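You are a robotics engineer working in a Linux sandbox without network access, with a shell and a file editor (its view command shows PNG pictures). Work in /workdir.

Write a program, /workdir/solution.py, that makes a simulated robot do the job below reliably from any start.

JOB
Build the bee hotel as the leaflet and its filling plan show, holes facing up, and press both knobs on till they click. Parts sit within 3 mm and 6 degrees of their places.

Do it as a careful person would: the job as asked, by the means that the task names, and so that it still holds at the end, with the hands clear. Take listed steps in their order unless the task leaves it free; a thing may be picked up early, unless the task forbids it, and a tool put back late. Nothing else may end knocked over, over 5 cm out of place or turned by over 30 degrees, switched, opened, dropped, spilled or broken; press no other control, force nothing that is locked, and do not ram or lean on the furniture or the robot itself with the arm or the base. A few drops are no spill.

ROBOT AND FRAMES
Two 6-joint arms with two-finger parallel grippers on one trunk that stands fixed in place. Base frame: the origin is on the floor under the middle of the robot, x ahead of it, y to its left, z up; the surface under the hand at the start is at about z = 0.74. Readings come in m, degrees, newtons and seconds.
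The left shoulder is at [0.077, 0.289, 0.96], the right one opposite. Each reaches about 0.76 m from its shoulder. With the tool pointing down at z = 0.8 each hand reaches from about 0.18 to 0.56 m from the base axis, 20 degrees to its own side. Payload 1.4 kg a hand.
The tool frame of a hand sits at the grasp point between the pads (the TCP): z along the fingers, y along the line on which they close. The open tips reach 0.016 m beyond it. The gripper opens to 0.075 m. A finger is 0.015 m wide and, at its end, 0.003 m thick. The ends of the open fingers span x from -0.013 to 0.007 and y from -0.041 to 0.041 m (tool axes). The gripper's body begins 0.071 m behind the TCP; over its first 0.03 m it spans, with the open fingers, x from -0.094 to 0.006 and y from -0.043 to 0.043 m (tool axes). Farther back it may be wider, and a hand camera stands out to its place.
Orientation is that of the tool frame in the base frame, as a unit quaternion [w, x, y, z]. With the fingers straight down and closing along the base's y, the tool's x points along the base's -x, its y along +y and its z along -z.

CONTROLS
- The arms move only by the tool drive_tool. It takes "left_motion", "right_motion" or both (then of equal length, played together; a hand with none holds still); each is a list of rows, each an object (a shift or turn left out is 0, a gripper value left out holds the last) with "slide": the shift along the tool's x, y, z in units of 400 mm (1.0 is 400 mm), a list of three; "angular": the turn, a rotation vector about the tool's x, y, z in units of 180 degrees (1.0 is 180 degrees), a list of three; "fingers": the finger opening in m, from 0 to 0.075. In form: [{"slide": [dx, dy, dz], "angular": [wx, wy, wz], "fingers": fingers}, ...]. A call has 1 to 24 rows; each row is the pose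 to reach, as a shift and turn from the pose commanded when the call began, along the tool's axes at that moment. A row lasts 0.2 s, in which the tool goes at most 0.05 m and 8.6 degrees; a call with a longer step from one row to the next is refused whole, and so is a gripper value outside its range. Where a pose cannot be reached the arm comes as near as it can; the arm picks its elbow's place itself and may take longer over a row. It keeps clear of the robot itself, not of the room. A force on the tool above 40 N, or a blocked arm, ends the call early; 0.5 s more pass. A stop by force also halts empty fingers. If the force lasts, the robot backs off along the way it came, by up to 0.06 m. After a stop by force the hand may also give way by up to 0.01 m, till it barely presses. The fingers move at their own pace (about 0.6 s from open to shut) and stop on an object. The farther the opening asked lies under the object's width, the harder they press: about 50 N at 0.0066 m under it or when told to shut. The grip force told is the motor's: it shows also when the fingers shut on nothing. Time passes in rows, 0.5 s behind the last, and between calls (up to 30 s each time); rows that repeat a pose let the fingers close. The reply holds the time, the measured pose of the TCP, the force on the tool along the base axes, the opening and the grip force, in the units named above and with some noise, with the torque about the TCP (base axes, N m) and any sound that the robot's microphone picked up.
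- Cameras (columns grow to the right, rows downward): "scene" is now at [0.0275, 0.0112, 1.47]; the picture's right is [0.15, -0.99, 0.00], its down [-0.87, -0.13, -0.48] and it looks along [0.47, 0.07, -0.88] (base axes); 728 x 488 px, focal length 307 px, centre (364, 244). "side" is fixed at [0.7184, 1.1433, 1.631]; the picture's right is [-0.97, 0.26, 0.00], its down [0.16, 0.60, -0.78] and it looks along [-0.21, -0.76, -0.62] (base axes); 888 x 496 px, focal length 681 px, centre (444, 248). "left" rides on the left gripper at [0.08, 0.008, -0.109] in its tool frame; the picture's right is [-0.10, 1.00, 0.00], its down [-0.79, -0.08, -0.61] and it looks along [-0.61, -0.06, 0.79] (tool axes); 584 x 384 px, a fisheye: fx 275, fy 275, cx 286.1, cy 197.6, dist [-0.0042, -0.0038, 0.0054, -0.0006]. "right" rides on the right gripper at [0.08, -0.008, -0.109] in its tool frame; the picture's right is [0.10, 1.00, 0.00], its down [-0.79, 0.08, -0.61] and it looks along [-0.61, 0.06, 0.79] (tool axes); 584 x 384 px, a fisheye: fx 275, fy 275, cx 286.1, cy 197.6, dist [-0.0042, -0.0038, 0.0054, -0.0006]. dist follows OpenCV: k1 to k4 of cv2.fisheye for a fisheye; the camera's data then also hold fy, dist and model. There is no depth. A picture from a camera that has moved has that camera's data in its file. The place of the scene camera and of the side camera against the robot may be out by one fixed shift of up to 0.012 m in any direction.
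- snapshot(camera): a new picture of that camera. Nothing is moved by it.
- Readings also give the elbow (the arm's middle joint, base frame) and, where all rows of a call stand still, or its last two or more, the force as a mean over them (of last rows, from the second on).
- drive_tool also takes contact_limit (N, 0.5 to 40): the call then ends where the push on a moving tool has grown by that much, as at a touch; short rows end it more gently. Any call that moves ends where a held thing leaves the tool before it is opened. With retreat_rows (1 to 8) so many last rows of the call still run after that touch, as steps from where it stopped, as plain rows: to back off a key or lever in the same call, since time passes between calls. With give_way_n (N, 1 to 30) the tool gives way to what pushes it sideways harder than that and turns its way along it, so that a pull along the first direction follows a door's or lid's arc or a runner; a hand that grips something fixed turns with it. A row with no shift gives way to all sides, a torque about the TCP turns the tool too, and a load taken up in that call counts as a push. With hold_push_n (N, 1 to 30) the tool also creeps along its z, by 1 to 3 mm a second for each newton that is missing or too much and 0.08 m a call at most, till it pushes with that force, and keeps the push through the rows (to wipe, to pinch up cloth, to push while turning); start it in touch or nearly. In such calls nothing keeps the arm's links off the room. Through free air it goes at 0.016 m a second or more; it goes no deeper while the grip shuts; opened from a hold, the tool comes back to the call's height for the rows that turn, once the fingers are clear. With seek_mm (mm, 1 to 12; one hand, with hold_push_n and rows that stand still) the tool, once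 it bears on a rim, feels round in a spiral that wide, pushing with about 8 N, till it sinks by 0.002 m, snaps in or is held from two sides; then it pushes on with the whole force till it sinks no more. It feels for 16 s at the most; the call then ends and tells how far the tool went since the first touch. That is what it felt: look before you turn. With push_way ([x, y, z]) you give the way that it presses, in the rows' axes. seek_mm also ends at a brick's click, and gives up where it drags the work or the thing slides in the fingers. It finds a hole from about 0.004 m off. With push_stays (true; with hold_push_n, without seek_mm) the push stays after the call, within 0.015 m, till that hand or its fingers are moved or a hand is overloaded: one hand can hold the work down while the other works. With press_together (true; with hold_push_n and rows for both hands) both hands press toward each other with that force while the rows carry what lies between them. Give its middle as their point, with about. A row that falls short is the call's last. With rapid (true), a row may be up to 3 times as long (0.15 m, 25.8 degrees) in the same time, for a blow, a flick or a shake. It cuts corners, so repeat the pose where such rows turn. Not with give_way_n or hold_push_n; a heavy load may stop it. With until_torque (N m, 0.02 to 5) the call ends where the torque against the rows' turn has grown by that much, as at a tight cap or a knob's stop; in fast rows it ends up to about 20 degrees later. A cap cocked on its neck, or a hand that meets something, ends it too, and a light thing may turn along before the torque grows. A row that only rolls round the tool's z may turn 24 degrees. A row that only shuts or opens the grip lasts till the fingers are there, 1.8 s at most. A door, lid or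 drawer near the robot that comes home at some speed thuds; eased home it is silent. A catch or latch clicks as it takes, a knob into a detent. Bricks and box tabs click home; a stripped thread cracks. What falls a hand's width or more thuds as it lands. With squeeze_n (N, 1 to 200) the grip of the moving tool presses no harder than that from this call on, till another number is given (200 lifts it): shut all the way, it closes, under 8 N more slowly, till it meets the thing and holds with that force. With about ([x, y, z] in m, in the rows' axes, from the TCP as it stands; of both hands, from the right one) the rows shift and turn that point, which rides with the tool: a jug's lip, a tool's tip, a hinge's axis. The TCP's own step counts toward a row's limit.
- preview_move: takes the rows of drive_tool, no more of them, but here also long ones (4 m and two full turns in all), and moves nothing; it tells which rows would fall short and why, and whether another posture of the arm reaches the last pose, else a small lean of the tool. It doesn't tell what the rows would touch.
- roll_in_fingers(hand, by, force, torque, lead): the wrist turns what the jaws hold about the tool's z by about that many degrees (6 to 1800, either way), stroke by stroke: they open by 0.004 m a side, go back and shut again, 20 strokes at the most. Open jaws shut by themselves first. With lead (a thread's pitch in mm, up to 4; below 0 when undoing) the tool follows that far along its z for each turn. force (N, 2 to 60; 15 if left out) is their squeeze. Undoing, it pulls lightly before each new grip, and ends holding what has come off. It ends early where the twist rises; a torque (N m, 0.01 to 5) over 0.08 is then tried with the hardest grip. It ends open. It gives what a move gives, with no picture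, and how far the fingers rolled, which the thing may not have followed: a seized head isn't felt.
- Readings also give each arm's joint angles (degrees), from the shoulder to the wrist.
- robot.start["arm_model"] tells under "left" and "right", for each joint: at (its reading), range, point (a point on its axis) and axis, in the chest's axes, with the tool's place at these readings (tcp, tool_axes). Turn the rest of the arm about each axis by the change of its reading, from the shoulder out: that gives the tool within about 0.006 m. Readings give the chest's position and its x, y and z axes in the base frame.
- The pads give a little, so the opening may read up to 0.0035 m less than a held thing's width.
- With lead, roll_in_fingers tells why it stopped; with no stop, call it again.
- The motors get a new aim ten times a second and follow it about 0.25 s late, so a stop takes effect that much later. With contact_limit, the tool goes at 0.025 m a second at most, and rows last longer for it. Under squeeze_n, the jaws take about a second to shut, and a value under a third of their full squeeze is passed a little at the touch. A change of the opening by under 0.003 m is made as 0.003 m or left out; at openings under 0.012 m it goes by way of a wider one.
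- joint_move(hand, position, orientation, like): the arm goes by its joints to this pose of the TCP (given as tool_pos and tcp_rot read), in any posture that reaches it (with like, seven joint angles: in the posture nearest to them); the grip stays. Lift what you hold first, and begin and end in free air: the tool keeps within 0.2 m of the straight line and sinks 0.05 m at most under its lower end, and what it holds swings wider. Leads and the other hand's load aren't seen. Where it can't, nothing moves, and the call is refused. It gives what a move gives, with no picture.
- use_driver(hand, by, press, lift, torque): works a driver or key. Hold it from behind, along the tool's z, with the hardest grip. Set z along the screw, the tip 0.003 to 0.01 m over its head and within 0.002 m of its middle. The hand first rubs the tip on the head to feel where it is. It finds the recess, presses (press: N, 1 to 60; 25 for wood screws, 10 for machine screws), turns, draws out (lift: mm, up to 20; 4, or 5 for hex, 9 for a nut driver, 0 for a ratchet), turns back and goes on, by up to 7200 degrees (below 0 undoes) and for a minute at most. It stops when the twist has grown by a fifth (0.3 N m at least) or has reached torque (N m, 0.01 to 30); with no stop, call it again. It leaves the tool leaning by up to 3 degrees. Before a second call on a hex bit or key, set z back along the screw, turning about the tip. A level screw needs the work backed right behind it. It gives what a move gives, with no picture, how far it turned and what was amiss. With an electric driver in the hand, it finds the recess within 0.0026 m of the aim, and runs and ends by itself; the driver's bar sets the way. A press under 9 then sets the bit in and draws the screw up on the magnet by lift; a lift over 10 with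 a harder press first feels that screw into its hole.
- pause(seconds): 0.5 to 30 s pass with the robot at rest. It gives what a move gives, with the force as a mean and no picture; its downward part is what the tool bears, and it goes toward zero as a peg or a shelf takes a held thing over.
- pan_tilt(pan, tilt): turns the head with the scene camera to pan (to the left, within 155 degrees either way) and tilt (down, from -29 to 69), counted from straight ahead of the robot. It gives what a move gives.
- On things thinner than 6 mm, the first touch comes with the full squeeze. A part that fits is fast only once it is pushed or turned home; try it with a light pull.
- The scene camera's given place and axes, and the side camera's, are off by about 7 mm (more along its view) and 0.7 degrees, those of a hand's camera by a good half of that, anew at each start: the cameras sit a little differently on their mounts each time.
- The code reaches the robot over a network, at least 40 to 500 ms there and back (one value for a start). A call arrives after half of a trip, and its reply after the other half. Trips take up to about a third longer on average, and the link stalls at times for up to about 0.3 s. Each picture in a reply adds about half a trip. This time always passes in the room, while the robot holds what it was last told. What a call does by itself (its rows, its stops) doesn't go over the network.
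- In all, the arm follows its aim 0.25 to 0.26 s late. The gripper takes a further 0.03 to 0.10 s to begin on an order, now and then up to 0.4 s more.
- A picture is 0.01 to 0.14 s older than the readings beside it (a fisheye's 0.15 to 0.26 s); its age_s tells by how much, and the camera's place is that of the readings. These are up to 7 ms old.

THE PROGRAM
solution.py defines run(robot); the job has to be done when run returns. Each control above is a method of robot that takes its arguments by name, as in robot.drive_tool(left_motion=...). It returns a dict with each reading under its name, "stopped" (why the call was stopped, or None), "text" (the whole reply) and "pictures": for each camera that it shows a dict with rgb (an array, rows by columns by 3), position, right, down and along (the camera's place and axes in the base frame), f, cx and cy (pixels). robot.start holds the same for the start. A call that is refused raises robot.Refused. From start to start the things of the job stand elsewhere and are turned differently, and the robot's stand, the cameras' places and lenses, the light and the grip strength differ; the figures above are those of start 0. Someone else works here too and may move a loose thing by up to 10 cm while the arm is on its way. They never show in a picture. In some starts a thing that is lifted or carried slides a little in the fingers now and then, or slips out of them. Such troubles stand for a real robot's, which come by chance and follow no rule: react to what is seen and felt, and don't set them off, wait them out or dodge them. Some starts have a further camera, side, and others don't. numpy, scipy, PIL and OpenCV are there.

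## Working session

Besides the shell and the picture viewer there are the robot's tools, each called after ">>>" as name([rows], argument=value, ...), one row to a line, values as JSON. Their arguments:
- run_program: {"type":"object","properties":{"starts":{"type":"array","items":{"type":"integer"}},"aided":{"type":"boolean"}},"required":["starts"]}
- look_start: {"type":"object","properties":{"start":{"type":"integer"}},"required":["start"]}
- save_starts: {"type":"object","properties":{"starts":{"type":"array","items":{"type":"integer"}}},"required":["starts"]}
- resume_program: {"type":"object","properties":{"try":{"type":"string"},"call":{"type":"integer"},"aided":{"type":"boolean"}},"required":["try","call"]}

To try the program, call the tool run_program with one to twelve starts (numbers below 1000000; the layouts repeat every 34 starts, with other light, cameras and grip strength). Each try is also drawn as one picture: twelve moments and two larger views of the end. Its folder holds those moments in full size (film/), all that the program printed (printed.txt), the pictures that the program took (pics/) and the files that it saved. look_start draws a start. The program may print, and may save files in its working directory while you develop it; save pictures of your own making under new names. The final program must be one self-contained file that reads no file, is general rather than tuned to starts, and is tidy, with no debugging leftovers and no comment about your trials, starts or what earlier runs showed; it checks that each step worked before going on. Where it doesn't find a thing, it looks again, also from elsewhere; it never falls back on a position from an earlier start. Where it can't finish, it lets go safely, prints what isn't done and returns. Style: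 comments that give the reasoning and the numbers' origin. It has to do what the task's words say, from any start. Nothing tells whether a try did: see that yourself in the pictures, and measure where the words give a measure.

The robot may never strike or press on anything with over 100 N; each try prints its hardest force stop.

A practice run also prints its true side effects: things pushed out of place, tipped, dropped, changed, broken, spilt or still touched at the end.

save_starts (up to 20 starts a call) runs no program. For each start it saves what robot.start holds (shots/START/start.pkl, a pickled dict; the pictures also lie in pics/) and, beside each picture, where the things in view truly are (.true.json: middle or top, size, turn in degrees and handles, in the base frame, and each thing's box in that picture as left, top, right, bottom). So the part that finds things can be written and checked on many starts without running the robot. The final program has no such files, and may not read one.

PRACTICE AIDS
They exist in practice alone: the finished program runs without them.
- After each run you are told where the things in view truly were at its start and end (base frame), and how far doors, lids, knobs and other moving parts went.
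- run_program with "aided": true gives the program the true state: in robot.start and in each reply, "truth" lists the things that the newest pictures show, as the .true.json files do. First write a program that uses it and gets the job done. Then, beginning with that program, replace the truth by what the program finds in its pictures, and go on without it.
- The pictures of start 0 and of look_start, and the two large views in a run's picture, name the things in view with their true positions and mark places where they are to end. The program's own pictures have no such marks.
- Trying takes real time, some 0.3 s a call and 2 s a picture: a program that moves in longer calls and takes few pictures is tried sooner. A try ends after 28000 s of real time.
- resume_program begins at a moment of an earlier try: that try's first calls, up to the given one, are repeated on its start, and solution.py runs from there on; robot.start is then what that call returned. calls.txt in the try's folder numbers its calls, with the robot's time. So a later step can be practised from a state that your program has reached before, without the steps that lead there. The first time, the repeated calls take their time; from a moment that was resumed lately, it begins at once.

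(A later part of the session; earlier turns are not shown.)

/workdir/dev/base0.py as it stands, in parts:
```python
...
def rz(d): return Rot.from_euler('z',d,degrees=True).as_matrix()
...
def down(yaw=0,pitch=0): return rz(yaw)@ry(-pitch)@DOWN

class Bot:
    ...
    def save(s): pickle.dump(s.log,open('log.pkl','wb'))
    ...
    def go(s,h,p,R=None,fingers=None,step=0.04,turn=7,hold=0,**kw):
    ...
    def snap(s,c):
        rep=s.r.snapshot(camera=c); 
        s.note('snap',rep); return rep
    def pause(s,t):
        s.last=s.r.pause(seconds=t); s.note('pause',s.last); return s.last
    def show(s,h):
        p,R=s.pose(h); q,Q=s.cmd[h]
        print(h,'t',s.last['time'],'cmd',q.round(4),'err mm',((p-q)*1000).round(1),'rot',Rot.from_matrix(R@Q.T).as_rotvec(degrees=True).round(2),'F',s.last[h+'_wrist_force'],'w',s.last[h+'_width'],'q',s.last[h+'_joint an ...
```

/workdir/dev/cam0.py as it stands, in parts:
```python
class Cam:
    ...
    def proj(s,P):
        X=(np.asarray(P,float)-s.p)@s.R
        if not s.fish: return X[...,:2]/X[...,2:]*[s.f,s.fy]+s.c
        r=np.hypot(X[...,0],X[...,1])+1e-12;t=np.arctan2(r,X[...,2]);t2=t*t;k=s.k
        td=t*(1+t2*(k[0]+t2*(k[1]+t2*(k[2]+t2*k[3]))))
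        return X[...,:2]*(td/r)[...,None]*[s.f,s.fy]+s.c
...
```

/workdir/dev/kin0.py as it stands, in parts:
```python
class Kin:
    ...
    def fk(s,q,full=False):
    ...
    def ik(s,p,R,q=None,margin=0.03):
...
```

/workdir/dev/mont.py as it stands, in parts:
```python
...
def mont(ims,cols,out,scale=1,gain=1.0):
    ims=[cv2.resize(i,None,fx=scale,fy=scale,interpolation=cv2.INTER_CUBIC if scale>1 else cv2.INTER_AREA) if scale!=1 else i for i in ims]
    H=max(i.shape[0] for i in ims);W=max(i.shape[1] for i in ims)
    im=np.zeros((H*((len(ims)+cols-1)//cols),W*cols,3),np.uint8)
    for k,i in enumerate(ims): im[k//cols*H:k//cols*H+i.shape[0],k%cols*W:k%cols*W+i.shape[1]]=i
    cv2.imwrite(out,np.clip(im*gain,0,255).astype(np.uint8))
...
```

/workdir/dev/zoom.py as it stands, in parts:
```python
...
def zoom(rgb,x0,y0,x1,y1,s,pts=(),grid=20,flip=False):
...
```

```bash
cd /workdir; cat > dev/fit0.py <<'E'
def unit(v): v=np.asarray(v,float); return v/(np.linalg.norm(v,axis=-1,keepdims=True)+1e-12)
def pose(p=(0,0,0),R=np.eye(3)):
    T=np.eye(4);T[:3,:3]=R;T[:3,3]=p;return T
def inv(T): return pose(-T[:3,:3].T@T[:3,3],T[:3,:3].T)
def put(T,P): return P@T[:3,:3].T+T[:3,3]
def exp6(d): return pose(d[:3],Rot.from_rotvec(d[3:]).as_matrix())
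def log6(T): return np.r_[T[:3,3],Rot.from_matrix(T[:3,:3]).as_rotvec()]
def skew(v): return np.array([[0,-v[2],v[1]],[v[2],0,-v[0]],[-v[1],v[0],0]])
def adj(T):
    A=np.zeros((6,6));A[:3,:3]=A[3:,3:]=T[:3,:3];A[:3,3:]=skew(T[:3,3])@T[:3,:3];return A
class Prism:
    def __init__(s,poly,z0,z1,stuff='wood',sharp=True):
        poly=np.array(poly,float);e=np.roll(poly,-1,0)-poly
        if e[0,0]*e[1,1]-e[0,1]*e[1,0]<0: poly=poly[::-1];e=np.roll(poly,-1,0)-poly
        n=unit(np.c_[e[:,1],-e[:,0],0*e[:,0]]);up=np.array([0,0,1.]);s.stuff=stuff
        s.planes=np.vstack([np.c_[n,-(n[:,:2]*poly).sum(1)],[0,0,1,-z1],[0,0,-1,z0]])
        s.edges=[]
        for i in range(len(poly) if sharp else 0):
            a,b=poly[i],poly[(i+1)%len(poly)]
            s.edges+=[(np.r_[a,z1],np.r_[b,z1],n[i],up),(np.r_[a,z0],np.r_[b,z0],n[i],-up),(np.r_[a,z0],np.r_[a,z1],n[i],n[i-1])]
def box(x0,x1,y0,y1,z0,z1,stuff='wood'): return Prism([(x0,y0),(x1,y0),(x1,y1),(x0,y1)],z0,z1,stuff)
def planes_of(solids):
    m=max(len(s.planes) for s in solids)
    return np.array([np.vstack([s.planes]+[s.planes[-1:]]*(m-len(s.planes))) for s in solids])
def blocked(planes,eye,P,eps=3e-4):
    a=planes[...,:3]@eye+planes[...,3]+eps; d=np.einsum('smk,nk->nsm',planes[...,:3],P-eye)
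    with np.errstate(divide='ignore',invalid='ignore'): t=-a/d
    t0=np.where(d<0,t,0).max(2);t1=np.where(d>=0,t,1).min(2)
    return (np.maximum(t0,0)<np.minimum(t1,1)).any(1)
class Model:
    def __init__(s,solids,marks=(),rounds=(),step=0.004,like=None):
        s.planes=planes_of(solids);s.rounds=rounds
        E=[e+(k,) for k,so in enumerate(solids) for e in so.edges]+[(np.array(a),np.array(b),np.array([0,0,1.]),np.array([0,0,1.]),-1) for a,b in marks]
        A,B,N1,N2,own=[np.array(x) for x in zip(*E)]
        if like is None:
            L=np.linalg.norm(B-A,axis=1);n=np.maximum(1,np.round(L/step)).astype(int)
            i=np.repeat(np.arange(len(E)),n);t=np.concatenate([(np.arange(k)+.5)/k for k in n])
            P=A[i]+(B-A)[i]*t[:,None]
            st=np.array([so.stuff for so in solids]+[''])
            def inside(Q):
                m=((np.einsum('smk,nk->nsm',s.planes[...,:3],Q)+s.planes[...,3])<0).all(2)
                return np.where(m.any(1),m.argmax(1),-1)
            e=4e-4;a=inside(P+e*(N1-N2)[i]);b=inside(P+e*(N2-N1)[i]);c=inside(P+e*(N1+N2)[i]);me=st[own[i]]
            keep=(own[i]<0)|((c<0)&(st[a]!=me)&(st[b]!=me))|((st[c]!=me)&(c>=0)&((a<0)|(b<0)))
            s.i,s.t=i[keep],t[keep]
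        else: s.i,s.t=like.i,like.t
        s.P=A[s.i]+(B-A)[s.i]*s.t[:,None];s.T=unit(B-A)[s.i];s.N1=N1[s.i];s.N2=N2[s.i]
    def samples(s,eye):
        P=[s.P];T=[s.T];ok=[((s.N1*(eye-s.P)).sum(1)>0)|((s.N2*(eye-s.P)).sum(1)>0)]
        for (cx,cy),prof,rims in s.rounds:
            r,z,nr,nz=np.array(prof).T if len(prof) else np.zeros((4,0));dx,dy=eye[0]-cx,eye[1]-cy;d=np.hypot(dx,dy);f0=np.arctan2(dy,dx)
            c=(r+nz/nr*(z-eye[2]))/d
            for sg in(1,-1):
                f=f0+sg*np.arccos(np.clip(c,-1,1));p=np.c_[cx+r*np.cos(f),cy+r*np.sin(f),z];n=np.c_[nr*np.cos(f),nr*np.sin(f),nz]
                P.append(p);T.append(unit(np.cross(n,p-eye)));ok.append(np.abs(c)<1)
            for r,z,nz,n in rims:
                f=np.arange(n)*2*np.pi/n;N=np.c_[np.cos(f),np.sin(f),0*f];p=N*r+[cx,cy,z]
                P.append(p);T.append(np.c_[-np.sin(f),np.cos(f),0*f]);ok.append(((N*(eye-p)).sum(1)>0)|(nz*(eye[2]-z)>0))
        return np.vstack(P),np.vstack(T),np.concatenate(ok)
class Pic(Cam):
    def __init__(s,d):
        Cam.__init__(s,d);s.T=pose(s.p,s.R);s.p=np.zeros(3);s.R=np.eye(3)
        s.img=cv2.GaussianBlur(s.rgb.astype(np.float32),(0,0),0.7)
        H,W=s.rgb.shape[:2];s.ok=np.zeros((H,W),bool);s.ok[4:-4,4:-4]=True
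        if s.fish:
            v,u=np.mgrid[:H,:W];s.ok&=np.hypot(u-s.c[0],v-s.c[1])<280
    def valid(s,uv):
        u=np.clip(np.round(uv).astype(int),0,np.array(s.ok.shape[::-1])-1);return s.ok[u[...,1],u[...,0]]
    def lin(s,X,Tn):
        uv=s.proj(X);D=np.stack([(s.proj(X+1e-5*e)-uv)/1e-5 for e in np.eye(3)],-1)
        t=np.einsum('nij,nj->ni',D,Tn);t=unit(t);n=np.c_[-t[:,1],t[:,0]]
        J=np.concatenate([D,np.cross(X[:,None,:],D)],2)
        return uv,t,n,J
    def profile(s,uv,t,n,R,half=2):
        a=np.arange(-R-1,R+1.01,0.5);b=np.arange(-half,half+1)
        Q=(uv[:,None,None]+n[:,None,None]*a[None,None,:,None]+t[:,None,None]*b[None,:,None,None]).astype(np.float32).reshape(len(uv),-1,2)
        I=cv2.remap(s.img,Q[...,0],Q[...,1],cv2.INTER_LINEAR).reshape(len(uv),len(b),len(a),3).mean(1)
        g=I[:,2:]-I[:,:-2]
        return a[1:-1],np.linalg.norm(g,axis=2)
    def edges(s,uv,t,n,R,sig):
        a,g=s.profile(uv,t,n,R)
        l,c,r=g[:,:-2],g[:,1:-1],g[:,2:];a=a[1:-1]
        sc=np.where((c>l)&(c>=r),c/(c+12)*np.exp(-.5*(a/sig)**2),0);k=sc.argmax(1);i=np.arange(len(k))
        l,c,r=l[i,k],c[i,k],r[i,k]
        return a[k]+0.25*(l-r)/np.minimum(l-2*c+r,-1e-6),np.where(sc[i,k]>0,c,0)
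    def field(s,blur):
        if not hasattr(s,'G'):
            im=cv2.GaussianBlur(s.img,(0,0),0.8);gx=cv2.Sobel(im,cv2.CV_32F,1,0)/8;gy=cv2.Sobel(im,cv2.CV_32F,0,1)/8
            xx,xy,yy=(gx*gx).sum(2),(gx*gy).sum(2),(gy*gy).sum(2);m=np.sqrt(xx+yy);ang=np.arctan2(2*xy,xx-yy)/2
            m=m/(m+5);s.G=[m*np.cos(ang-k*np.pi/8)**8 for k in range(8)];s.F={}
        if blur not in s.F:
            F=np.array([cv2.GaussianBlur(g,(0,0),blur)-cv2.GaussianBlur(g,(0,0),blur*2+4) for g in s.G]);s.F[blur]=F*s.ok
        return s.F[blur]
def seen(pic,model,T,others=()):
    eye=inv(T)[:3,3];P,Tn,ok=model.samples(eye)
    X=put(T,P);ok&=pic.valid(pic.proj(X))&(np.linalg.norm(np.cross(Tn,unit(P-eye)),axis=1)>0.25)
    ok[ok]=~blocked(model.planes,eye,P[ok])
    for m,To in others:
        Ti=inv(To);ok[ok]=~blocked(m.planes,Ti[:3,3],put(Ti,X[ok]),-1e-3)
    return X,Tn@T[:3,:3].T,ok
def search(pic,model,T,C,others=(),n=4000):
    X,Tn,ok=seen(pic,model,T,others);X,Tn=X[ok],Tn[ok];k=max(1,len(X)//300);X,Tn=X[::k],Tn[::k]
    uv,t,nn,J=pic.lin(X,Tn);b=np.round(np.arctan2(nn[:,1],nn[:,0])/(np.pi/8)).astype(int)%8
    L=np.linalg.cholesky(C);JL=J@L;rng=np.random.default_rng(0);H,W=pic.ok.shape
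    M=np.einsum('nij,nik->jk',JL,JL)/len(X);w,V=np.linalg.eigh(M);px=np.sqrt(np.maximum(w,1e-9))
    Z=rng.normal(size=(n,6))*np.where(px>4,1.2,0.3)@V.T
    for blur in(5,3,2,1):
        F=pic.field(blur);Q=put_all(pic,X,Z@L.T)
        u=np.clip(Q[...,0]+.5,0,W-1).astype(int);v=np.clip(Q[...,1]+.5,0,H-1).astype(int)
        sc=F[b,v,u].mean(1);sc=sc*(1-0.01*(Z**2).sum(1));top=np.argsort(-sc)[:30];best=Z[top[0]]
        Z=np.vstack([Z[top],np.repeat(Z[top],40,0)+rng.normal(size=(1200,6))*np.minimum(0.6,0.45*blur/px)@V.T])
    return exp6(L@best)@T
def put_all(pic,X,D):
    R=Rot.from_rotvec(D[:,3:]).as_matrix().astype(np.float32)
    return pic.proj(np.einsum('kij,nj->kni',R,X.astype(np.float32))+D[:,None,:3])
def refine(pic,model,T,T0,C,others=(),plan=(4,3,2,1.5,1,1)):
    W0=np.linalg.inv(C)
    for sig in plan:
        X,Tn,ok=seen(pic,model,T,others);uv,t,n,J=pic.lin(X[ok],Tn[ok]);J=np.einsum('ni,nij->nj',n,J)
        r,g=pic.edges(uv,t,n,int(2*sig+2),1.5*sig);w0=g**2/(g**2+36);d=np.zeros(6);e0=log6(T0@inv(T))
        for _ in range(4):
            w=w0/(1+((r-J@d)/(0.5*sig))**2)**2/1.5**2;Hm=J.T@(J*w[:,None]);d=np.linalg.solve(Hm+W0,J.T@(w*r)+W0@e0)
        T=exp6(d)@T;r=r-J@d
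    return T,Hm,dict(ok=ok,uv=uv,n=n,r=r,g=g,q=np.mean((np.abs(r)<1)&(g>4)))
E
cat > dev/house0.py <<'E'
HP=dict(ix=.081,iy=.081,ox=.093,oy=.093,top=.066,fl=.006,gx=.029,gw=.007,gy=.087,px=.011,py0=.093,py1=.115,pz=.100,pegy=.104,pegr=.0045,pegz=.124,apex=.148,gz=.064,rt=.008,rz=.074,rl=.128,r0=0.0,rb=.093,sx0=.106,sx1=.135,sw=.002)
def house(p,like=None):
    globals().update({'_'+k:v for k,v in p.items()})
    S=[box(-_ox,_ox,-_oy,_oy,0,_fl),box(-_ox,-_ix,-_oy,_oy,0,_top),box(_ix,_ox,-_oy,_oy,0,_top),Prism([(_ox,-_oy),(_apex,0),(_ox,_oy)],0,_gz,'gable')];rounds=[]
    for s in(1,-1):
        S+=[box(-_ox,_ox,s*_gy,s*_oy,0,_top),box(-_px,_px,s*_py0,s*_py1,0,_pz)]
        S+=[box(a,b,s*_iy,s*_oy,0,_top) for a,b in((-_ox,-_gx-_gw),(-_gx+_gw,_gx-_gw),(_gx+_gw,_ox))]
        a=np.array([_apex,0]);u=unit([_rb-_apex,s*.093]);n=np.array([abs(u[1]),s*abs(u[0])])
        S.append(Prism([a+u*_r0,a+u*_rl,a+u*_rl+n*_rt,a+u*_r0+n*_rt],0,_rz,'green'))
        f=np.arange(6)*np.pi/3;S.append(Prism(np.c_[np.cos(f),np.sin(f)]*_pegr+[0,s*_pegy],_pz,_pegz,'peg',False))
        rounds.append(((0,s*_pegy),[(_pegr,z,1,0) for z in np.linspace(_pz+.003,_pegz-.004,5)]+[(_pegr-.002+.002*np.cos(a),_pegz-.002+.002*np.sin(a),np.cos(a),np.sin(a)) for a in(.4,.8,1.1,1.3)],[]))
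    c=[(_sx0,-_sw,_gz),(_sx1,-_sw,_gz),(_sx1,_sw,_gz),(_sx0,_sw,_gz)]
    return Model(S,[(c[i],c[i-1]) for i in range(4)],rounds,like=like)
E
cat > dev/all0.py <<'E'
for f in 'base0 kin0 cam0 fit0 house0 zoom'.split(): exec(open(f'/workdir/dev/{f}.py').read())
import glob,sys,json
sys.path.insert(0,'/workdir/dev'); from mont import mont
np.set_printoptions(precision=4,suppress=True,linewidth=170)
def logof(n): return pickle.load(open(glob.glob(f'/workdir/runs/{n:03d}*')[0]+'/log.pkl','rb'))
def gmask(pic):
    g=pic.img;m=(g.max(2)<115)&(g.max(2)-g.min(2)<16);m[:140]=False
    m=cv2.morphologyEx(m.astype(np.uint8),cv2.MORPH_OPEN,np.ones((5,5)));pic.ok&=cv2.dilate(m,np.ones((9,9)))==0;pic.ok[325:]=False
def over(pic,info,s=1.5):
    good=(np.abs(info['r'])<1)&(info['g']>4);H,W=pic.ok.shape
    return zoom(pic.rgb,0,0,W,H,s,[(info['uv'][good],(0,255,0)),(info['uv'][~good],(0,0,255))],0,pic.fish)
E
cat > tmp/t.py <<'E'
exec(open('dev/all0.py').read())
M=house(HP);print(len(M.P));TH=pose([.452,.006,.74],rz(0.4))
ims=[];out=[]
for n in(4,6):
  L=logof(n)
  for i,e in enumerate(L):
    if e['tag']!='snap':continue
    h,d=list(e['pics'].items())[0]
    if h=='scene':continue
    pic=Pic(d);gmask(pic);T0=inv(pic.T)@TH
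    if seen(pic,M,T0)[2].sum()<200 or np.linalg.norm(T0[:3,3])>0.33: continue
    C=np.diag([.008]*3+[.05]*3)**2;t=time.time()
    T=search(pic,M,T0,C);t1=time.time();T,Hm,info=refine(pic,M,T,T0,C)
    Tc=TH@inv(T);dp=(Tc[:3,3]-pic.T[:3,3])*1000;dr=Rot.from_matrix(Tc[:3,:3]@pic.T[:3,:3].T).as_rotvec(degrees=True)
    print(n,i,h,len(info['r']),'q %.2f'%info['q'],dp.round(1),dr.round(2),'%.2f %.2f'%(t1-t,time.time()-t1),L[i-1][h+'_joint angles'])
    ims.append(over(pic,info));out.append((n,i,h,T,info['q']))
pickle.dump(out,open('tmp/hfits.pkl','wb'))
mont(ims[9:13],2,'tmp/a.png')
E
python3 tmp/t.py
```

```text
2046
4 6 left 632 q 0.62 [-4.1 16.2 -4.9] [-0.88  0.33 -2.71] 0.97 0.08 [24.4, 39.3, 0.0, 64.4, 56.1, 99.2, 22.6]
4 8 left 575 q 0.51 [-4.3  5.4 -0.4] [ 1.04  0.7  -1.33] 1.46 0.09 [30.5, 56.1, 0.0, 18.7, 83.9, 100.8, 28.3]
4 10 left 510 q 0.62 [-7.7 13.  -4.1] [ 0.2  -0.1  -1.81] 1.59 0.06 [30.5, 47.4, 0.0, 59.4, 54.4, 100.9, 28.3]
4 12 left 592 q 0.51 [-3.9 12.1 -6.2] [ 0.55 -0.02 -1.97] 1.12 0.07 [35.3, 62.3, 0.0, 17.1, 79.3, 102.5, 32.9]
4 14 left 499 q 0.49 [-2.6 17.7 -0.8] [-0.03  1.48 -2.01] 1.32 0.05 [35.4, 55.7, 0.0, 55.1, 51.3, 102.5, 33.0]
6 16 left 956 q 0.59 [-3.8 14.7 -5. ] [-1.1   0.12 -1.76] 1.04 0.09 [31.0, 49.7, 0.0, 54.9, 71.7, 92.0, 30.8]
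6 18 left 624 q 0.58 [-4.3 13.6 -4.8] [ 0.11 -0.51 -1.85] 0.89 0.07 [32.9, 47.6, 0.0, 62.6, 46.8, 95.1, 12.1]
6 20 left 513 q 0.53 [ 0.5  8.4 -7.1] [-0.51 -0.75 -1.53] 1.44 0.06 [40.3, 50.6, 0.0, 53.8, 56.0, 83.8, -18.1]
6 22 left 432 q 0.61 [ 1.9  1.  -7.1] [-1.51 -0.37 -2.48] 0.93 0.05 [36.8, 48.5, 0.0, 60.1, 55.8, 70.3, -50.4]
6 24 left 432 q 0.63 [-0.2 -0.2 -9.8] [-2.28  1.07 -1.67] 1.09 0.04 [43.5, 32.4, 0.0, 85.4, 59.7, 79.6, -75.8]
6 27 left 437 q 0.50 [-11.7  13.    2.8] [-1.59  1.24 -1.67] 0.94 0.05 [22.6, 39.2, 0.0, 72.7, 64.3, 99.0, 71.8]
6 29 left 797 q 0.67 [-8.4 14.2 -1.3] [-1.03  0.54 -1.66] 1.00 0.07 [28.4, 30.3, 0.0, 88.5, 56.8, 98.7, 58.7]
6 31 left 925 q 0.66 [-3.7 15.6 -3.8] [-0.2   0.55 -2.21] 0.70 0.07 [40.2, 23.3, 0.0, 101.7, 32.5, 108.5, 36.7]
6 51 right 621 q 0.54 [-0.4 -3.2 -5.5] [-0.84 -0.94  3.08] 0.82 0.06 [34.7, 38.0, 0.0, 76.4, 46.7, 92.7, 4.2]
6 53 right 508 q 0.55 [-0.3  4.7 -4.6] [-1.1  -1.11  2.82] 1.30 0.05 [37.7, 45.9, 0.0, 62.7, 51.7, 74.0, -38.9]
```

View /workdir/tmp/a.png

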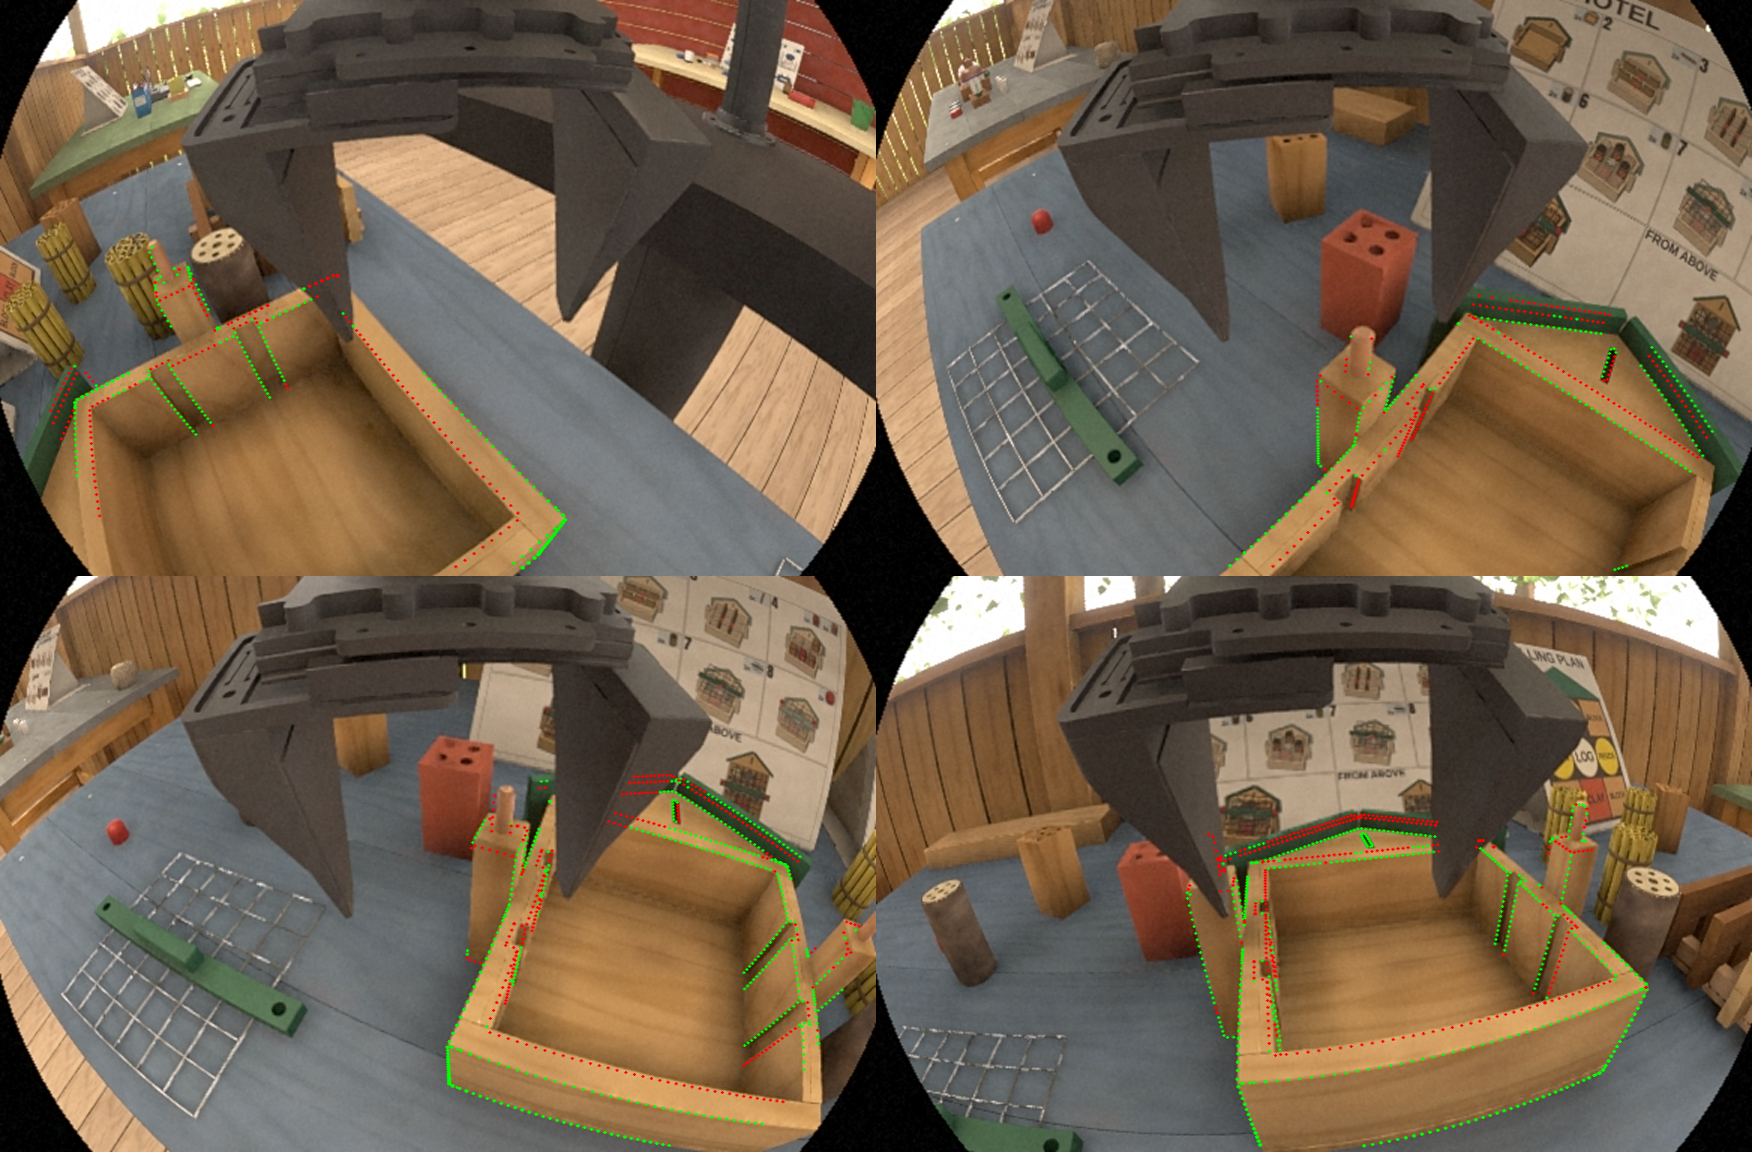

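```bash
cd /workdir; cat >> dev/all0.py <<'E'
def bundle(build,P,views,free,plan=(3,3,2,2,1.5,1,1,1),prior=0.002):
    """views: list of [pic,T,(others)]; build(P,like)"""
    P=dict(P);P0=dict(P)
    for sig in plan:
        M=build(P);Ms=[build({**P,k:P[k]+1e-5},M) for k in free];n=len(free)
        H=np.eye(n)/prior**2;b=np.array([P0[k]-P[k] for k in free])/prior**2;st=[];qs=[]
        for v in views:
            pic,T=v[:2];oth=v[2] if len(v)>2 else()
            T,_,info=refine(pic,M,T,T,np.diag([.003]*3+[.02]*3)**2,oth,plan=(sig,));v[1]=T;qs.append(info['q'])
            X,Tn,ok=seen(pic,M,T,oth);uv,t,nn,J=pic.lin(X[ok],Tn[ok]);J=np.einsum('ni,nij->nj',nn,J)
            r,g=pic.edges(uv,t,nn,int(2*sig+2),1.5*sig);w=g**2/(g**2+36)/(1+(r/(0.8*sig))**2)**2
            eye=inv(T)[:3,3];K=np.array([((put(T,m.samples(eye)[0][ok])-X[ok])*J[:,:3]).sum(1)/1e-5 for m in Ms]).T
            A=J.T@(J*w[:,None])+np.diag([1/.01**2]*3+[1/.05**2]*3);B=J.T@(K*w[:,None]);Ai=np.linalg.inv(A);a=J.T@(w*r)
            H+=K.T@(K*w[:,None])-B.T@Ai@B;b+=K.T@(w*r)-B.T@Ai@a;st.append((Ai,a,B))
        d=np.linalg.solve(H,b)
        for k,x in zip(free,d):P[k]+=x
        for v,(Ai,a,B) in zip(views,st): v[1]=exp6(Ai@(a-B@d))@v[1]
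    sd=np.sqrt(np.diag(np.linalg.inv(H)))
    print('q %.3f'%np.mean(qs),' '.join(f'{k}={P[k]*1000:.2f}({s*1000:.2f})' for k,s in zip(free,sd)))
    return P
E
cat > tmp/t.py <<'E'
exec(open('dev/all0.py').read())
Ls={n:logof(n) for n in(4,6)};views=[]
for n,i,h,T,q in pickle.load(open('tmp/hfits.pkl','rb')):
    pic=Pic(Ls[n][i]['pics'][h]);gmask(pic);views.append([pic,T])
P=bundle(house,HP,views,[k for k in HP if k not in('ox','fl')],plan=(4,4,3,3,3,2,2,1.5,1,1,1))
pickle.dump(P,open('tmp/HP.pkl','wb'))
M=house(P);ims=[over(p,refine(p,M,T,T,np.eye(6)*1e-5,plan=(1,))[2]) for p,T in views]
mont([ims[i] for i in(6,7,8,11)],2,'tmp/a.png')
E
python3 tmp/t.py
```

```text
q 0.907 ix=79.60(0.04) iy=79.62(0.06) oy=93.36(0.07) top=66.25(0.26) gx=28.43(0.04) gw=6.57(0.04) gy=84.95(0.10) px=10.62(0.05) py0=93.58(0.09) py1=114.94(0.10) pz=102.46(0.29) pegy=104.25(0.11) pegr=4.00(0.06) pegz=126.28(0.32) apex=150.04(0.19) gz=62.31(0.26) rt=0.08(0.10) rz=77.85(0.27) rl=125.74(0.16) r0=0.83(0.21) rb=93.59(0.19) sx0=105.46(0.37) sx1=134.77(0.43) sw=2.80(0.08)
```

View /workdir/tmp/a.png

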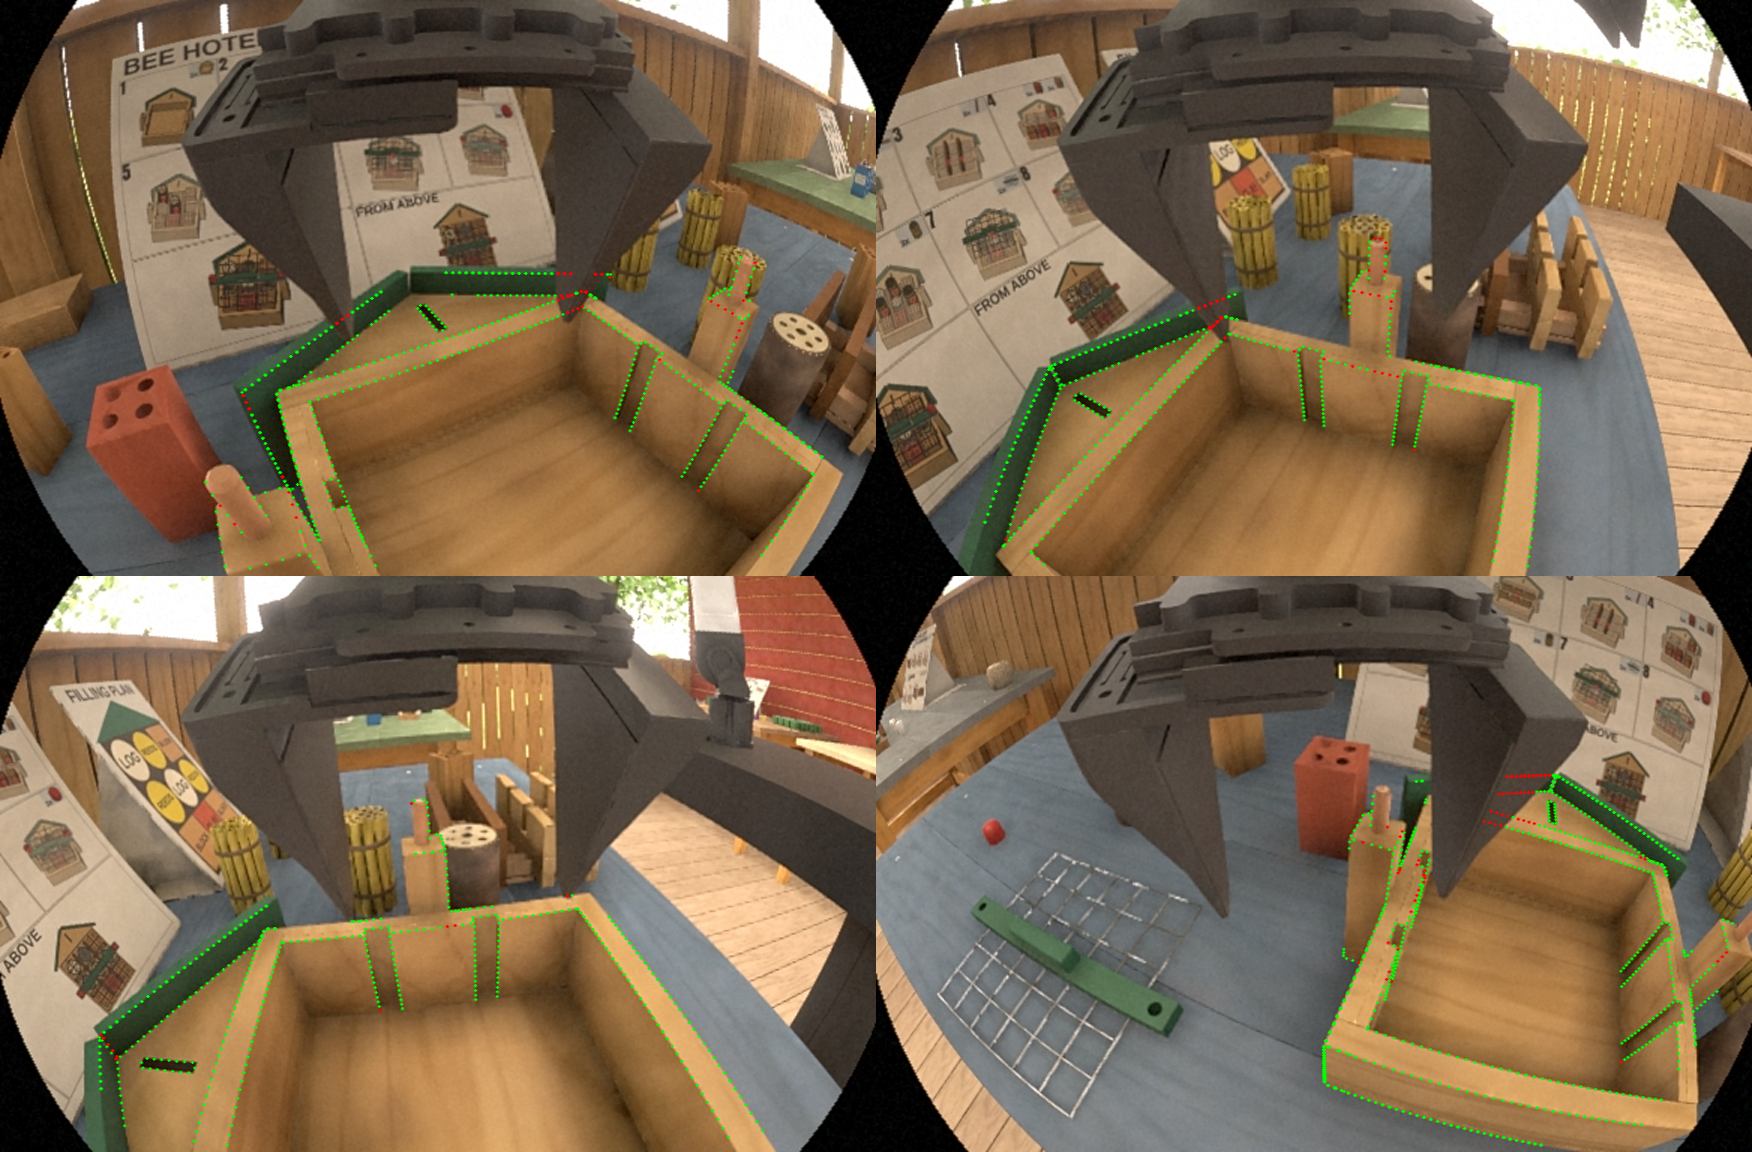

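```bash
cd /workdir; cat dev/base0.py dev/kin0.py dev/cam0.py > solution.py; cat >> solution.py <<'E'

def run(robot):
    b=Bot(robot)
    K={h:Kin(robot.start['arm_model'][h]) for h in('left','right')}
    Q=lambda h:np.radians(np.array(b.last[h+'_joint angles'])[[0,1,3,4,5,6]])
    def tag(t,**kw): b.log[-1]['tag']=t; b.log[-1].update(kw)
    try:
        for h,sg in(('left',1),('right',-1)):
            b.go(h,[0.33,0.47*sg,0.93],down(0,0))
            for w in(0.075,0.055,0.044,0.024,0.012,0.0):
                b.go(h,[0.33,0.47*sg,0.93],down(0,0),fingers=w,hold=2); b.snap(h); tag('finger',w=b.last[h+'_width'])
        b.go('left',[0.36,0.10,0.97],down(-20,10),fingers=0.044)
        for p,R in(([0.36,-0.08,0.93],down(90,40)),([0.42,-0.08,0.90],down(70,50)),([0.30,-0.08,0.95],down(100,45))):
            b.go('right',p,R,fingers=0.075,hold=2); b.snap('right'); tag('other'); b.show('right')
        b.go('right',[0.3,-0.4,1.0],down(0,0))
        h='left'
        for p,R in(([0.45,0.03,0.90],down(-10,25)),([0.35,0.3,0.90],down(0,0))):
            q0=K[h].ik(np.array(p),R,Q(h)); b.go(h,p,R,hold=2,fingers=0.075); tag('at',q=q0)
            seq=list(np.arange(0.25,3.1,0.25))+list(np.arange(2.75,-3.1,-0.25))+list(np.arange(-2.75,0.1,0.25))
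            for i,a in enumerate(seq):
                q=q0+np.radians(a)*np.array([1,.7,1,1.5,1.5,1.5]); b.go(h,*K[h].fk(q)); tag('ramp',q=q)
                if i%12==11:
                    for t in(0.5,2): b.pause(t); tag('wait',q=q)
                if i%4==3 and p[1]<0.1: b.snap(h)
            for a in(3,-3,0,1,-1,0,2,-2,0):
                q=q0+np.radians(a)*np.array([1,.7,1,1.5,1.5,1.5]); b.go(h,*K[h].fk(q)); tag('step',q=q)
                b.pause(0.5); tag('wait',q=q)
    finally:
        b.save()
E
```

```text
(no output)
```

>>> run_program(starts=[16])

```text
start 16: the program ran to its end; ended at 218 s after 196 calls; force stops 0; side effects: none; picture: runs/007_start16/film.png
truly, at the start (base frame, m): long divider middle [0.306, -0.29, 0.776], turned -90.0 degrees; short divider middle [0.392, -0.29, 0.776], turned -90.0 degrees; long divider middle [0.349, -0.29, 0.776], turned -90.0 degrees; short divider middle [0.435, -0.29, 0.776], turned -90.0 degrees; drilled block middle [0.622, -0.444, 0.782], turned -38.0 degrees; clay block middle [0.553, 0.167, 0.782], turned -176.0 degrees; drilled block middle [0.402, -0.427, 0.782], turned -66.0 degrees; reed bundle middle [0.614, -0.36, 0.782], turned -151.0 degrees; drilled log middle [0.428, -0.157, 0.783], turned 75.0 degrees; reed bundle middle [0.503, -0.221, 0.782], turned 16.0 degrees; drilled log middle [0.517, 0.361, 0.783], turned -175.0 degrees; reed bundle middle [0.623, -0.24, 0.782], turned -134.0 degrees; drilled block middle [0.632, 0.31, 0.782], turned -115.0 degrees; bird guard middle [0.353, 0.31, 0.754], turned -86.0 degrees; red knob middle [0.56, 0.439, 0.751], turned -99.0 degrees; red knob middle [0.418, 0.514, 0.751], turned 160.0 degrees
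truly, at the end (base frame, m): long divider middle [0.306, -0.29, 0.776], turned -90.0 degrees; short divider middle [0.392, -0.29, 0.776], turned -90.0 degrees; long divider middle [0.349, -0.29, 0.776], turned -90.0 degrees; short divider middle [0.435, -0.29, 0.776], turned -90.0 degrees; drilled block middle [0.622, -0.444, 0.782], turned -38.0 degrees; clay block middle [0.553, 0.167, 0.782], turned -176.0 degrees; drilled block middle [0.402, -0.427, 0.782], turned -66.0 degrees; reed bundle middle [0.614, -0.36, 0.782], turned -151.0 degrees; drilled log middle [0.428, -0.157, 0.783], turned 75.0 degrees; reed bundle middle [0.503, -0.221, 0.782], turned 16.0 degrees; drilled log middle [0.517, 0.361, 0.783], turned -175.0 degrees; reed bundle middle [0.623, -0.24, 0.782], turned -134.0 degrees; drilled block middle [0.632, 0.31, 0.782], turned -115.0 degrees; bird guard middle [0.353, 0.31, 0.754], turned -86.0 degrees; red knob middle [0.56, 0.439, 0.751], turned -99.0 degrees; red knob middle [0.418, 0.514, 0.751], turned 160.0 degrees
right t 32.2 cmd [ 0.36 -0.08  0.93] err mm [-5.1 -4.6 -2.1] rot [-0.93  0.63 -0.55] F [-4.6, -1.4, -1.1] w 0.0747 q [26.1, 8.9, 0.0, 110.1, 41.4, 55.4, -57.0]
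right t 34.5 cmd [ 0.42 -0.08  0.9 ] err mm [-0.6  2.3  7. ] rot [ 0.4  -0.71  0.75] F [-0.4, -0.1, 2.0] w 0.0747 q [21.5, 12.6, 0.0, 117.9, 10.8, 54.4, -36.7]
right t 37.1 cmd [ 0.3  -0.08  0.95] err mm [ 1.4 -1.9 -5.7] rot [-0.86  0.78 -0.6 ] F [1.4, -0.1, -1.5] w 0.0747 q [27.6, 1.1, 0.0, 116.1, 46.7, 48.1, -65.3]
```

```bash
cd /workdir; cat > tmp/t.py <<'E'
exec(open('dev/all0.py').read())
L=logof(7)
for e in L[:110]:
    if 'q' in e:
        q=np.array(e['left_joint angles'])[[0,1,3,4,5,6]];c=np.degrees(e['q'])
        if e['tag']=='at':q0=c;print(q0)
        print(e['tag'],e['time'],'%.2f'%(c-q0)[0],' '.join('%5.2f'%x for x in q-c),e['left_wrist_force'])
ims=[list(e['pics'].values())[0]['rgb'][::-1,::-1,::-1] for e in L if e['tag'] in('finger','other')]
mont([ims[i] for i in(2,3,4,12,13,14)],3,'tmp/a.png',gain=1.3)
E
python3 tmp/t.py
```

```text
[ 36.3214  34.443   78.4662  44.4042 100.8056  24.1485]
at 43.5 0.00 -0.32 -1.04  0.43  1.10 -0.61 -0.15 [-4.9, 4.2, -0.6]
ramp 44.4 0.25 -0.27 -0.92  0.18  0.42 -0.58 -0.12 [-7.3, 6.1, -1.0]
ramp 45.4 0.50 -0.42 -0.89 -0.07  0.05 -0.76 -0.20 [-6.3, 5.9, -0.8]
ramp 46.3 0.75 -0.27 -0.87 -0.22 -0.13 -0.43 -0.17 [-5.4, 5.2, -1.3]
ramp 47.3 1.00 -0.22 -1.04 -0.27 -0.50 -0.51 -0.25 [5.9, -2.4, 2.3]
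ramp 48.7 1.25 -0.27 -0.72 -0.52 -0.28 -0.48 -0.22 [1.8, -1.0, 2.6]
ramp 49.6 1.50 -0.32 -0.79 -0.27 -0.45 -0.46 -0.20 [-2.1, 2.9, 0.2]
ramp 50.6 1.75 -0.37 -0.77 -0.42 -0.43 -0.73 -0.57 [-0.5, 0.4, 1.0]
ramp 51.5 2.00 -0.22 -0.94 -0.17 -0.70 -0.41 -0.35 [1.1, 0.6, 1.3]
ramp 52.9 2.25 -0.27 -0.62 -0.42 -0.38 -0.38 -0.22 [0.4, 1.8, 0.8]
ramp 53.9 2.50 -0.22 -0.69  0.03 -0.75 -0.46 -0.30 [-5.7, 5.4, -0.5]
ramp 54.9 2.75 -0.27 -0.87 -0.22 -0.83 -0.63 -0.17 [0.1, 1.8, 1.1]
ramp 55.8 3.00 -0.12 -0.84 -0.37 -0.70 -0.41 -0.05 [-2.1, 3.0, 1.5]
wait 57.1 3.00 -0.12 -0.84 -0.27 -0.70 -0.41 -0.05 [-1.1, 1.7, 1.4]
wait 59.9 3.00 -0.12 -0.84 -0.27 -0.70 -0.41 -0.05 [0.5, 1.0, 1.2]
ramp 61.2 2.75 -0.07 -0.47 -0.12 -0.03 -0.13  0.23 [-7.9, 7.2, -0.9]
ramp 62.1 2.50  0.08 -0.29  0.13  0.25  0.24  0.30 [-6.9, 5.6, -1.8]
ramp 63.1 2.25  0.23 -0.12  0.08  0.62  0.32  0.38 [0.3, -2.1, -0.1]
ramp 64.0 2.00  0.28  0.06  0.23  0.60  0.49  0.25 [-3.5, 2.6, -0.6]
ramp 65.4 1.75  0.23  0.23  0.38  0.87  0.27  0.03 [-4.5, 2.5, -1.6]
ramp 66.3 1.50  0.28  0.41  0.13  0.95  0.54  0.40 [-6.9, 5.0, -2.6]
ramp 67.3 1.25  0.33  0.48  0.38  0.82  0.52  0.18 [1.9, -2.6, -0.7]
ramp 68.2 1.00  0.38  0.76  0.53  0.50  0.49  0.25 [-2.4, 1.6, -2.2]
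ramp 69.5 0.75  0.33  0.73  0.58  0.57  0.47  0.23 [1.5, -2.4, -1.6]
ramp 70.6 0.50  0.38  0.71  0.43  0.75  0.34  0.30 [4.5, -6.0, -1.3]
ramp 71.6 0.25  0.23  0.98  0.38  0.92  0.22  0.18 [-5.0, 3.7, -3.0]
ramp 72.6 0.00  0.28  0.86  0.23  0.30  0.29  0.15 [3.6, -4.5, 0.7]
wait 73.8 0.00  0.28  0.86  0.23  0.30  0.29  0.15 [3.0, -2.8, -0.3]
wait 76.5 0.00  0.28  0.86  0.23  0.30  0.29  0.15 [2.9, -2.6, 0.0]
ramp 77.9 -0.25  0.33  0.93  0.18  0.47  0.37  0.23 [7.5, -6.3, 0.6]
ramp 78.9 -0.50  0.48  1.11  0.13  0.75  0.54  0.30 [5.5, -6.3, -0.9]
ramp 79.9 -0.75  0.33  1.28  0.18  1.02  0.62  0.58 [-1.6, 0.8, -2.2]
ramp 80.8 -1.00  0.18  1.16  0.43  0.90  0.39  0.35 [2.7, -3.1, -1.4]
ramp 82.1 -1.25  0.23  1.13  0.48  0.87  0.37  0.33 [1.1, -1.6, -1.4]
ramp 83.1 -1.50  0.28  1.21  0.33  0.85  0.54  0.30 [-0.7, -1.1, -2.6]
ramp 84.0 -1.75  0.43  1.08  0.28  0.72  0.62  0.38 [-4.1, 1.3, -2.4]
ramp 85.0 -2.00  0.38  1.16 -0.07  0.80  0.49  0.45 [-3.9, 1.7, -2.5]
ramp 86.3 -2.25  0.33  1.23  0.08  0.67  0.47  0.33 [-0.9, -0.4, -2.5]
ramp 87.3 -2.50  0.28  1.11  0.33  0.35  0.54  0.40 [0.7, -1.7, -0.8]
ramp 88.2 -2.75  0.33  1.28  0.38  0.72  0.62  0.38 [0.6, -2.4, -2.2]
ramp 89.2 -3.00  0.28  1.16  0.33  0.80  0.39  0.35 [-1.2, 1.0, -2.1]
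wait 90.4 -3.00  0.28  1.16  0.33  0.80  0.39  0.35 [0.4, 0.2, -2.6]
wait 93.2 -3.00  0.28  1.16  0.33  0.80  0.39  0.35 [0.6, -0.1, -2.2]
ramp 94.5 -2.75  0.03  0.98  0.08  0.42  0.02 -0.02 [3.1, -2.0, -0.8]
ramp 95.5 -2.50 -0.02  0.71 -0.17  0.05 -0.26 -0.20 [5.0, -3.0, 0.7]
ramp 96.5 -2.25 -0.27  0.63 -0.42 -0.23 -0.63 -0.27 [4.8, -3.6, 1.1]
ramp 97.4 -2.00 -0.32  0.46 -0.07 -0.60 -0.61 -0.35 [5.2, -3.0, 1.1]
ramp 98.8 -1.75 -0.27  0.28 -0.32 -0.18 -0.58 -0.42 [0.6, 0.1, 0.9]
ramp 99.7 -1.50 -0.22  0.11 -0.27 -0.45 -0.46 -0.50 [0.2, 1.2, 0.6]
ramp 100.7 -1.25 -0.37 -0.07 -0.52 -0.53 -0.63 -0.47 [1.4, 0.1, 0.4]
ramp 101.6 -1.00 -0.12 -0.34  0.13 -0.90 -0.41 -0.35 [4.6, -3.1, 1.3]
ramp 103.0 -0.75 -0.17 -0.42 -0.12 -0.48 -0.68 -0.22 [-4.0, 3.6, 0.2]
ramp 103.9 -0.50 -0.22 -0.59 -0.37 -0.35 -0.66 -0.30 [-0.7, 0.7, 0.2]
ramp 104.9 -0.25 -0.17 -0.67 -0.52 -0.43 -0.43 -0.17 [3.6, -1.7, 2.9]
ramp 105.9 0.00 -0.32 -0.74 -0.47 -0.40 -0.51 -0.25 [-1.7, 1.4, 0.4]
wait 107.2 0.00 -0.32 -0.64 -0.47 -0.40 -0.61 -0.25 [-1.3, 1.0, 1.0]
wait 109.9 0.00 -0.22 -0.64 -0.47 -0.40 -0.61 -0.25 [-0.9, 1.6, 0.8]
step 111.5 3.00 -0.32 -0.94 -0.27 -0.60 -0.71 -0.55 [-3.2, 4.0, 0.5]
wait 112.7 3.00 -0.32 -0.94 -0.27 -0.60 -0.71 -0.55 [-0.6, 0.3, 1.8]
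step 114.0 -3.00  0.28  1.26  0.23  0.80  0.49  0.35 [-1.4, -0.3, -2.9]
wait 115.3 -3.00  0.28  1.26  0.23  0.80  0.49  0.35 [0.2, -0.1, -2.0]
step 116.5 0.00 -0.12 -0.84  0.03 -0.90 -0.41 -0.35 [1.4, 1.7, -0.8]
wait 117.7 0.00 -0.12 -0.84  0.03 -0.90 -0.41 -0.35 [-0.2, 0.6, 0.8]
```

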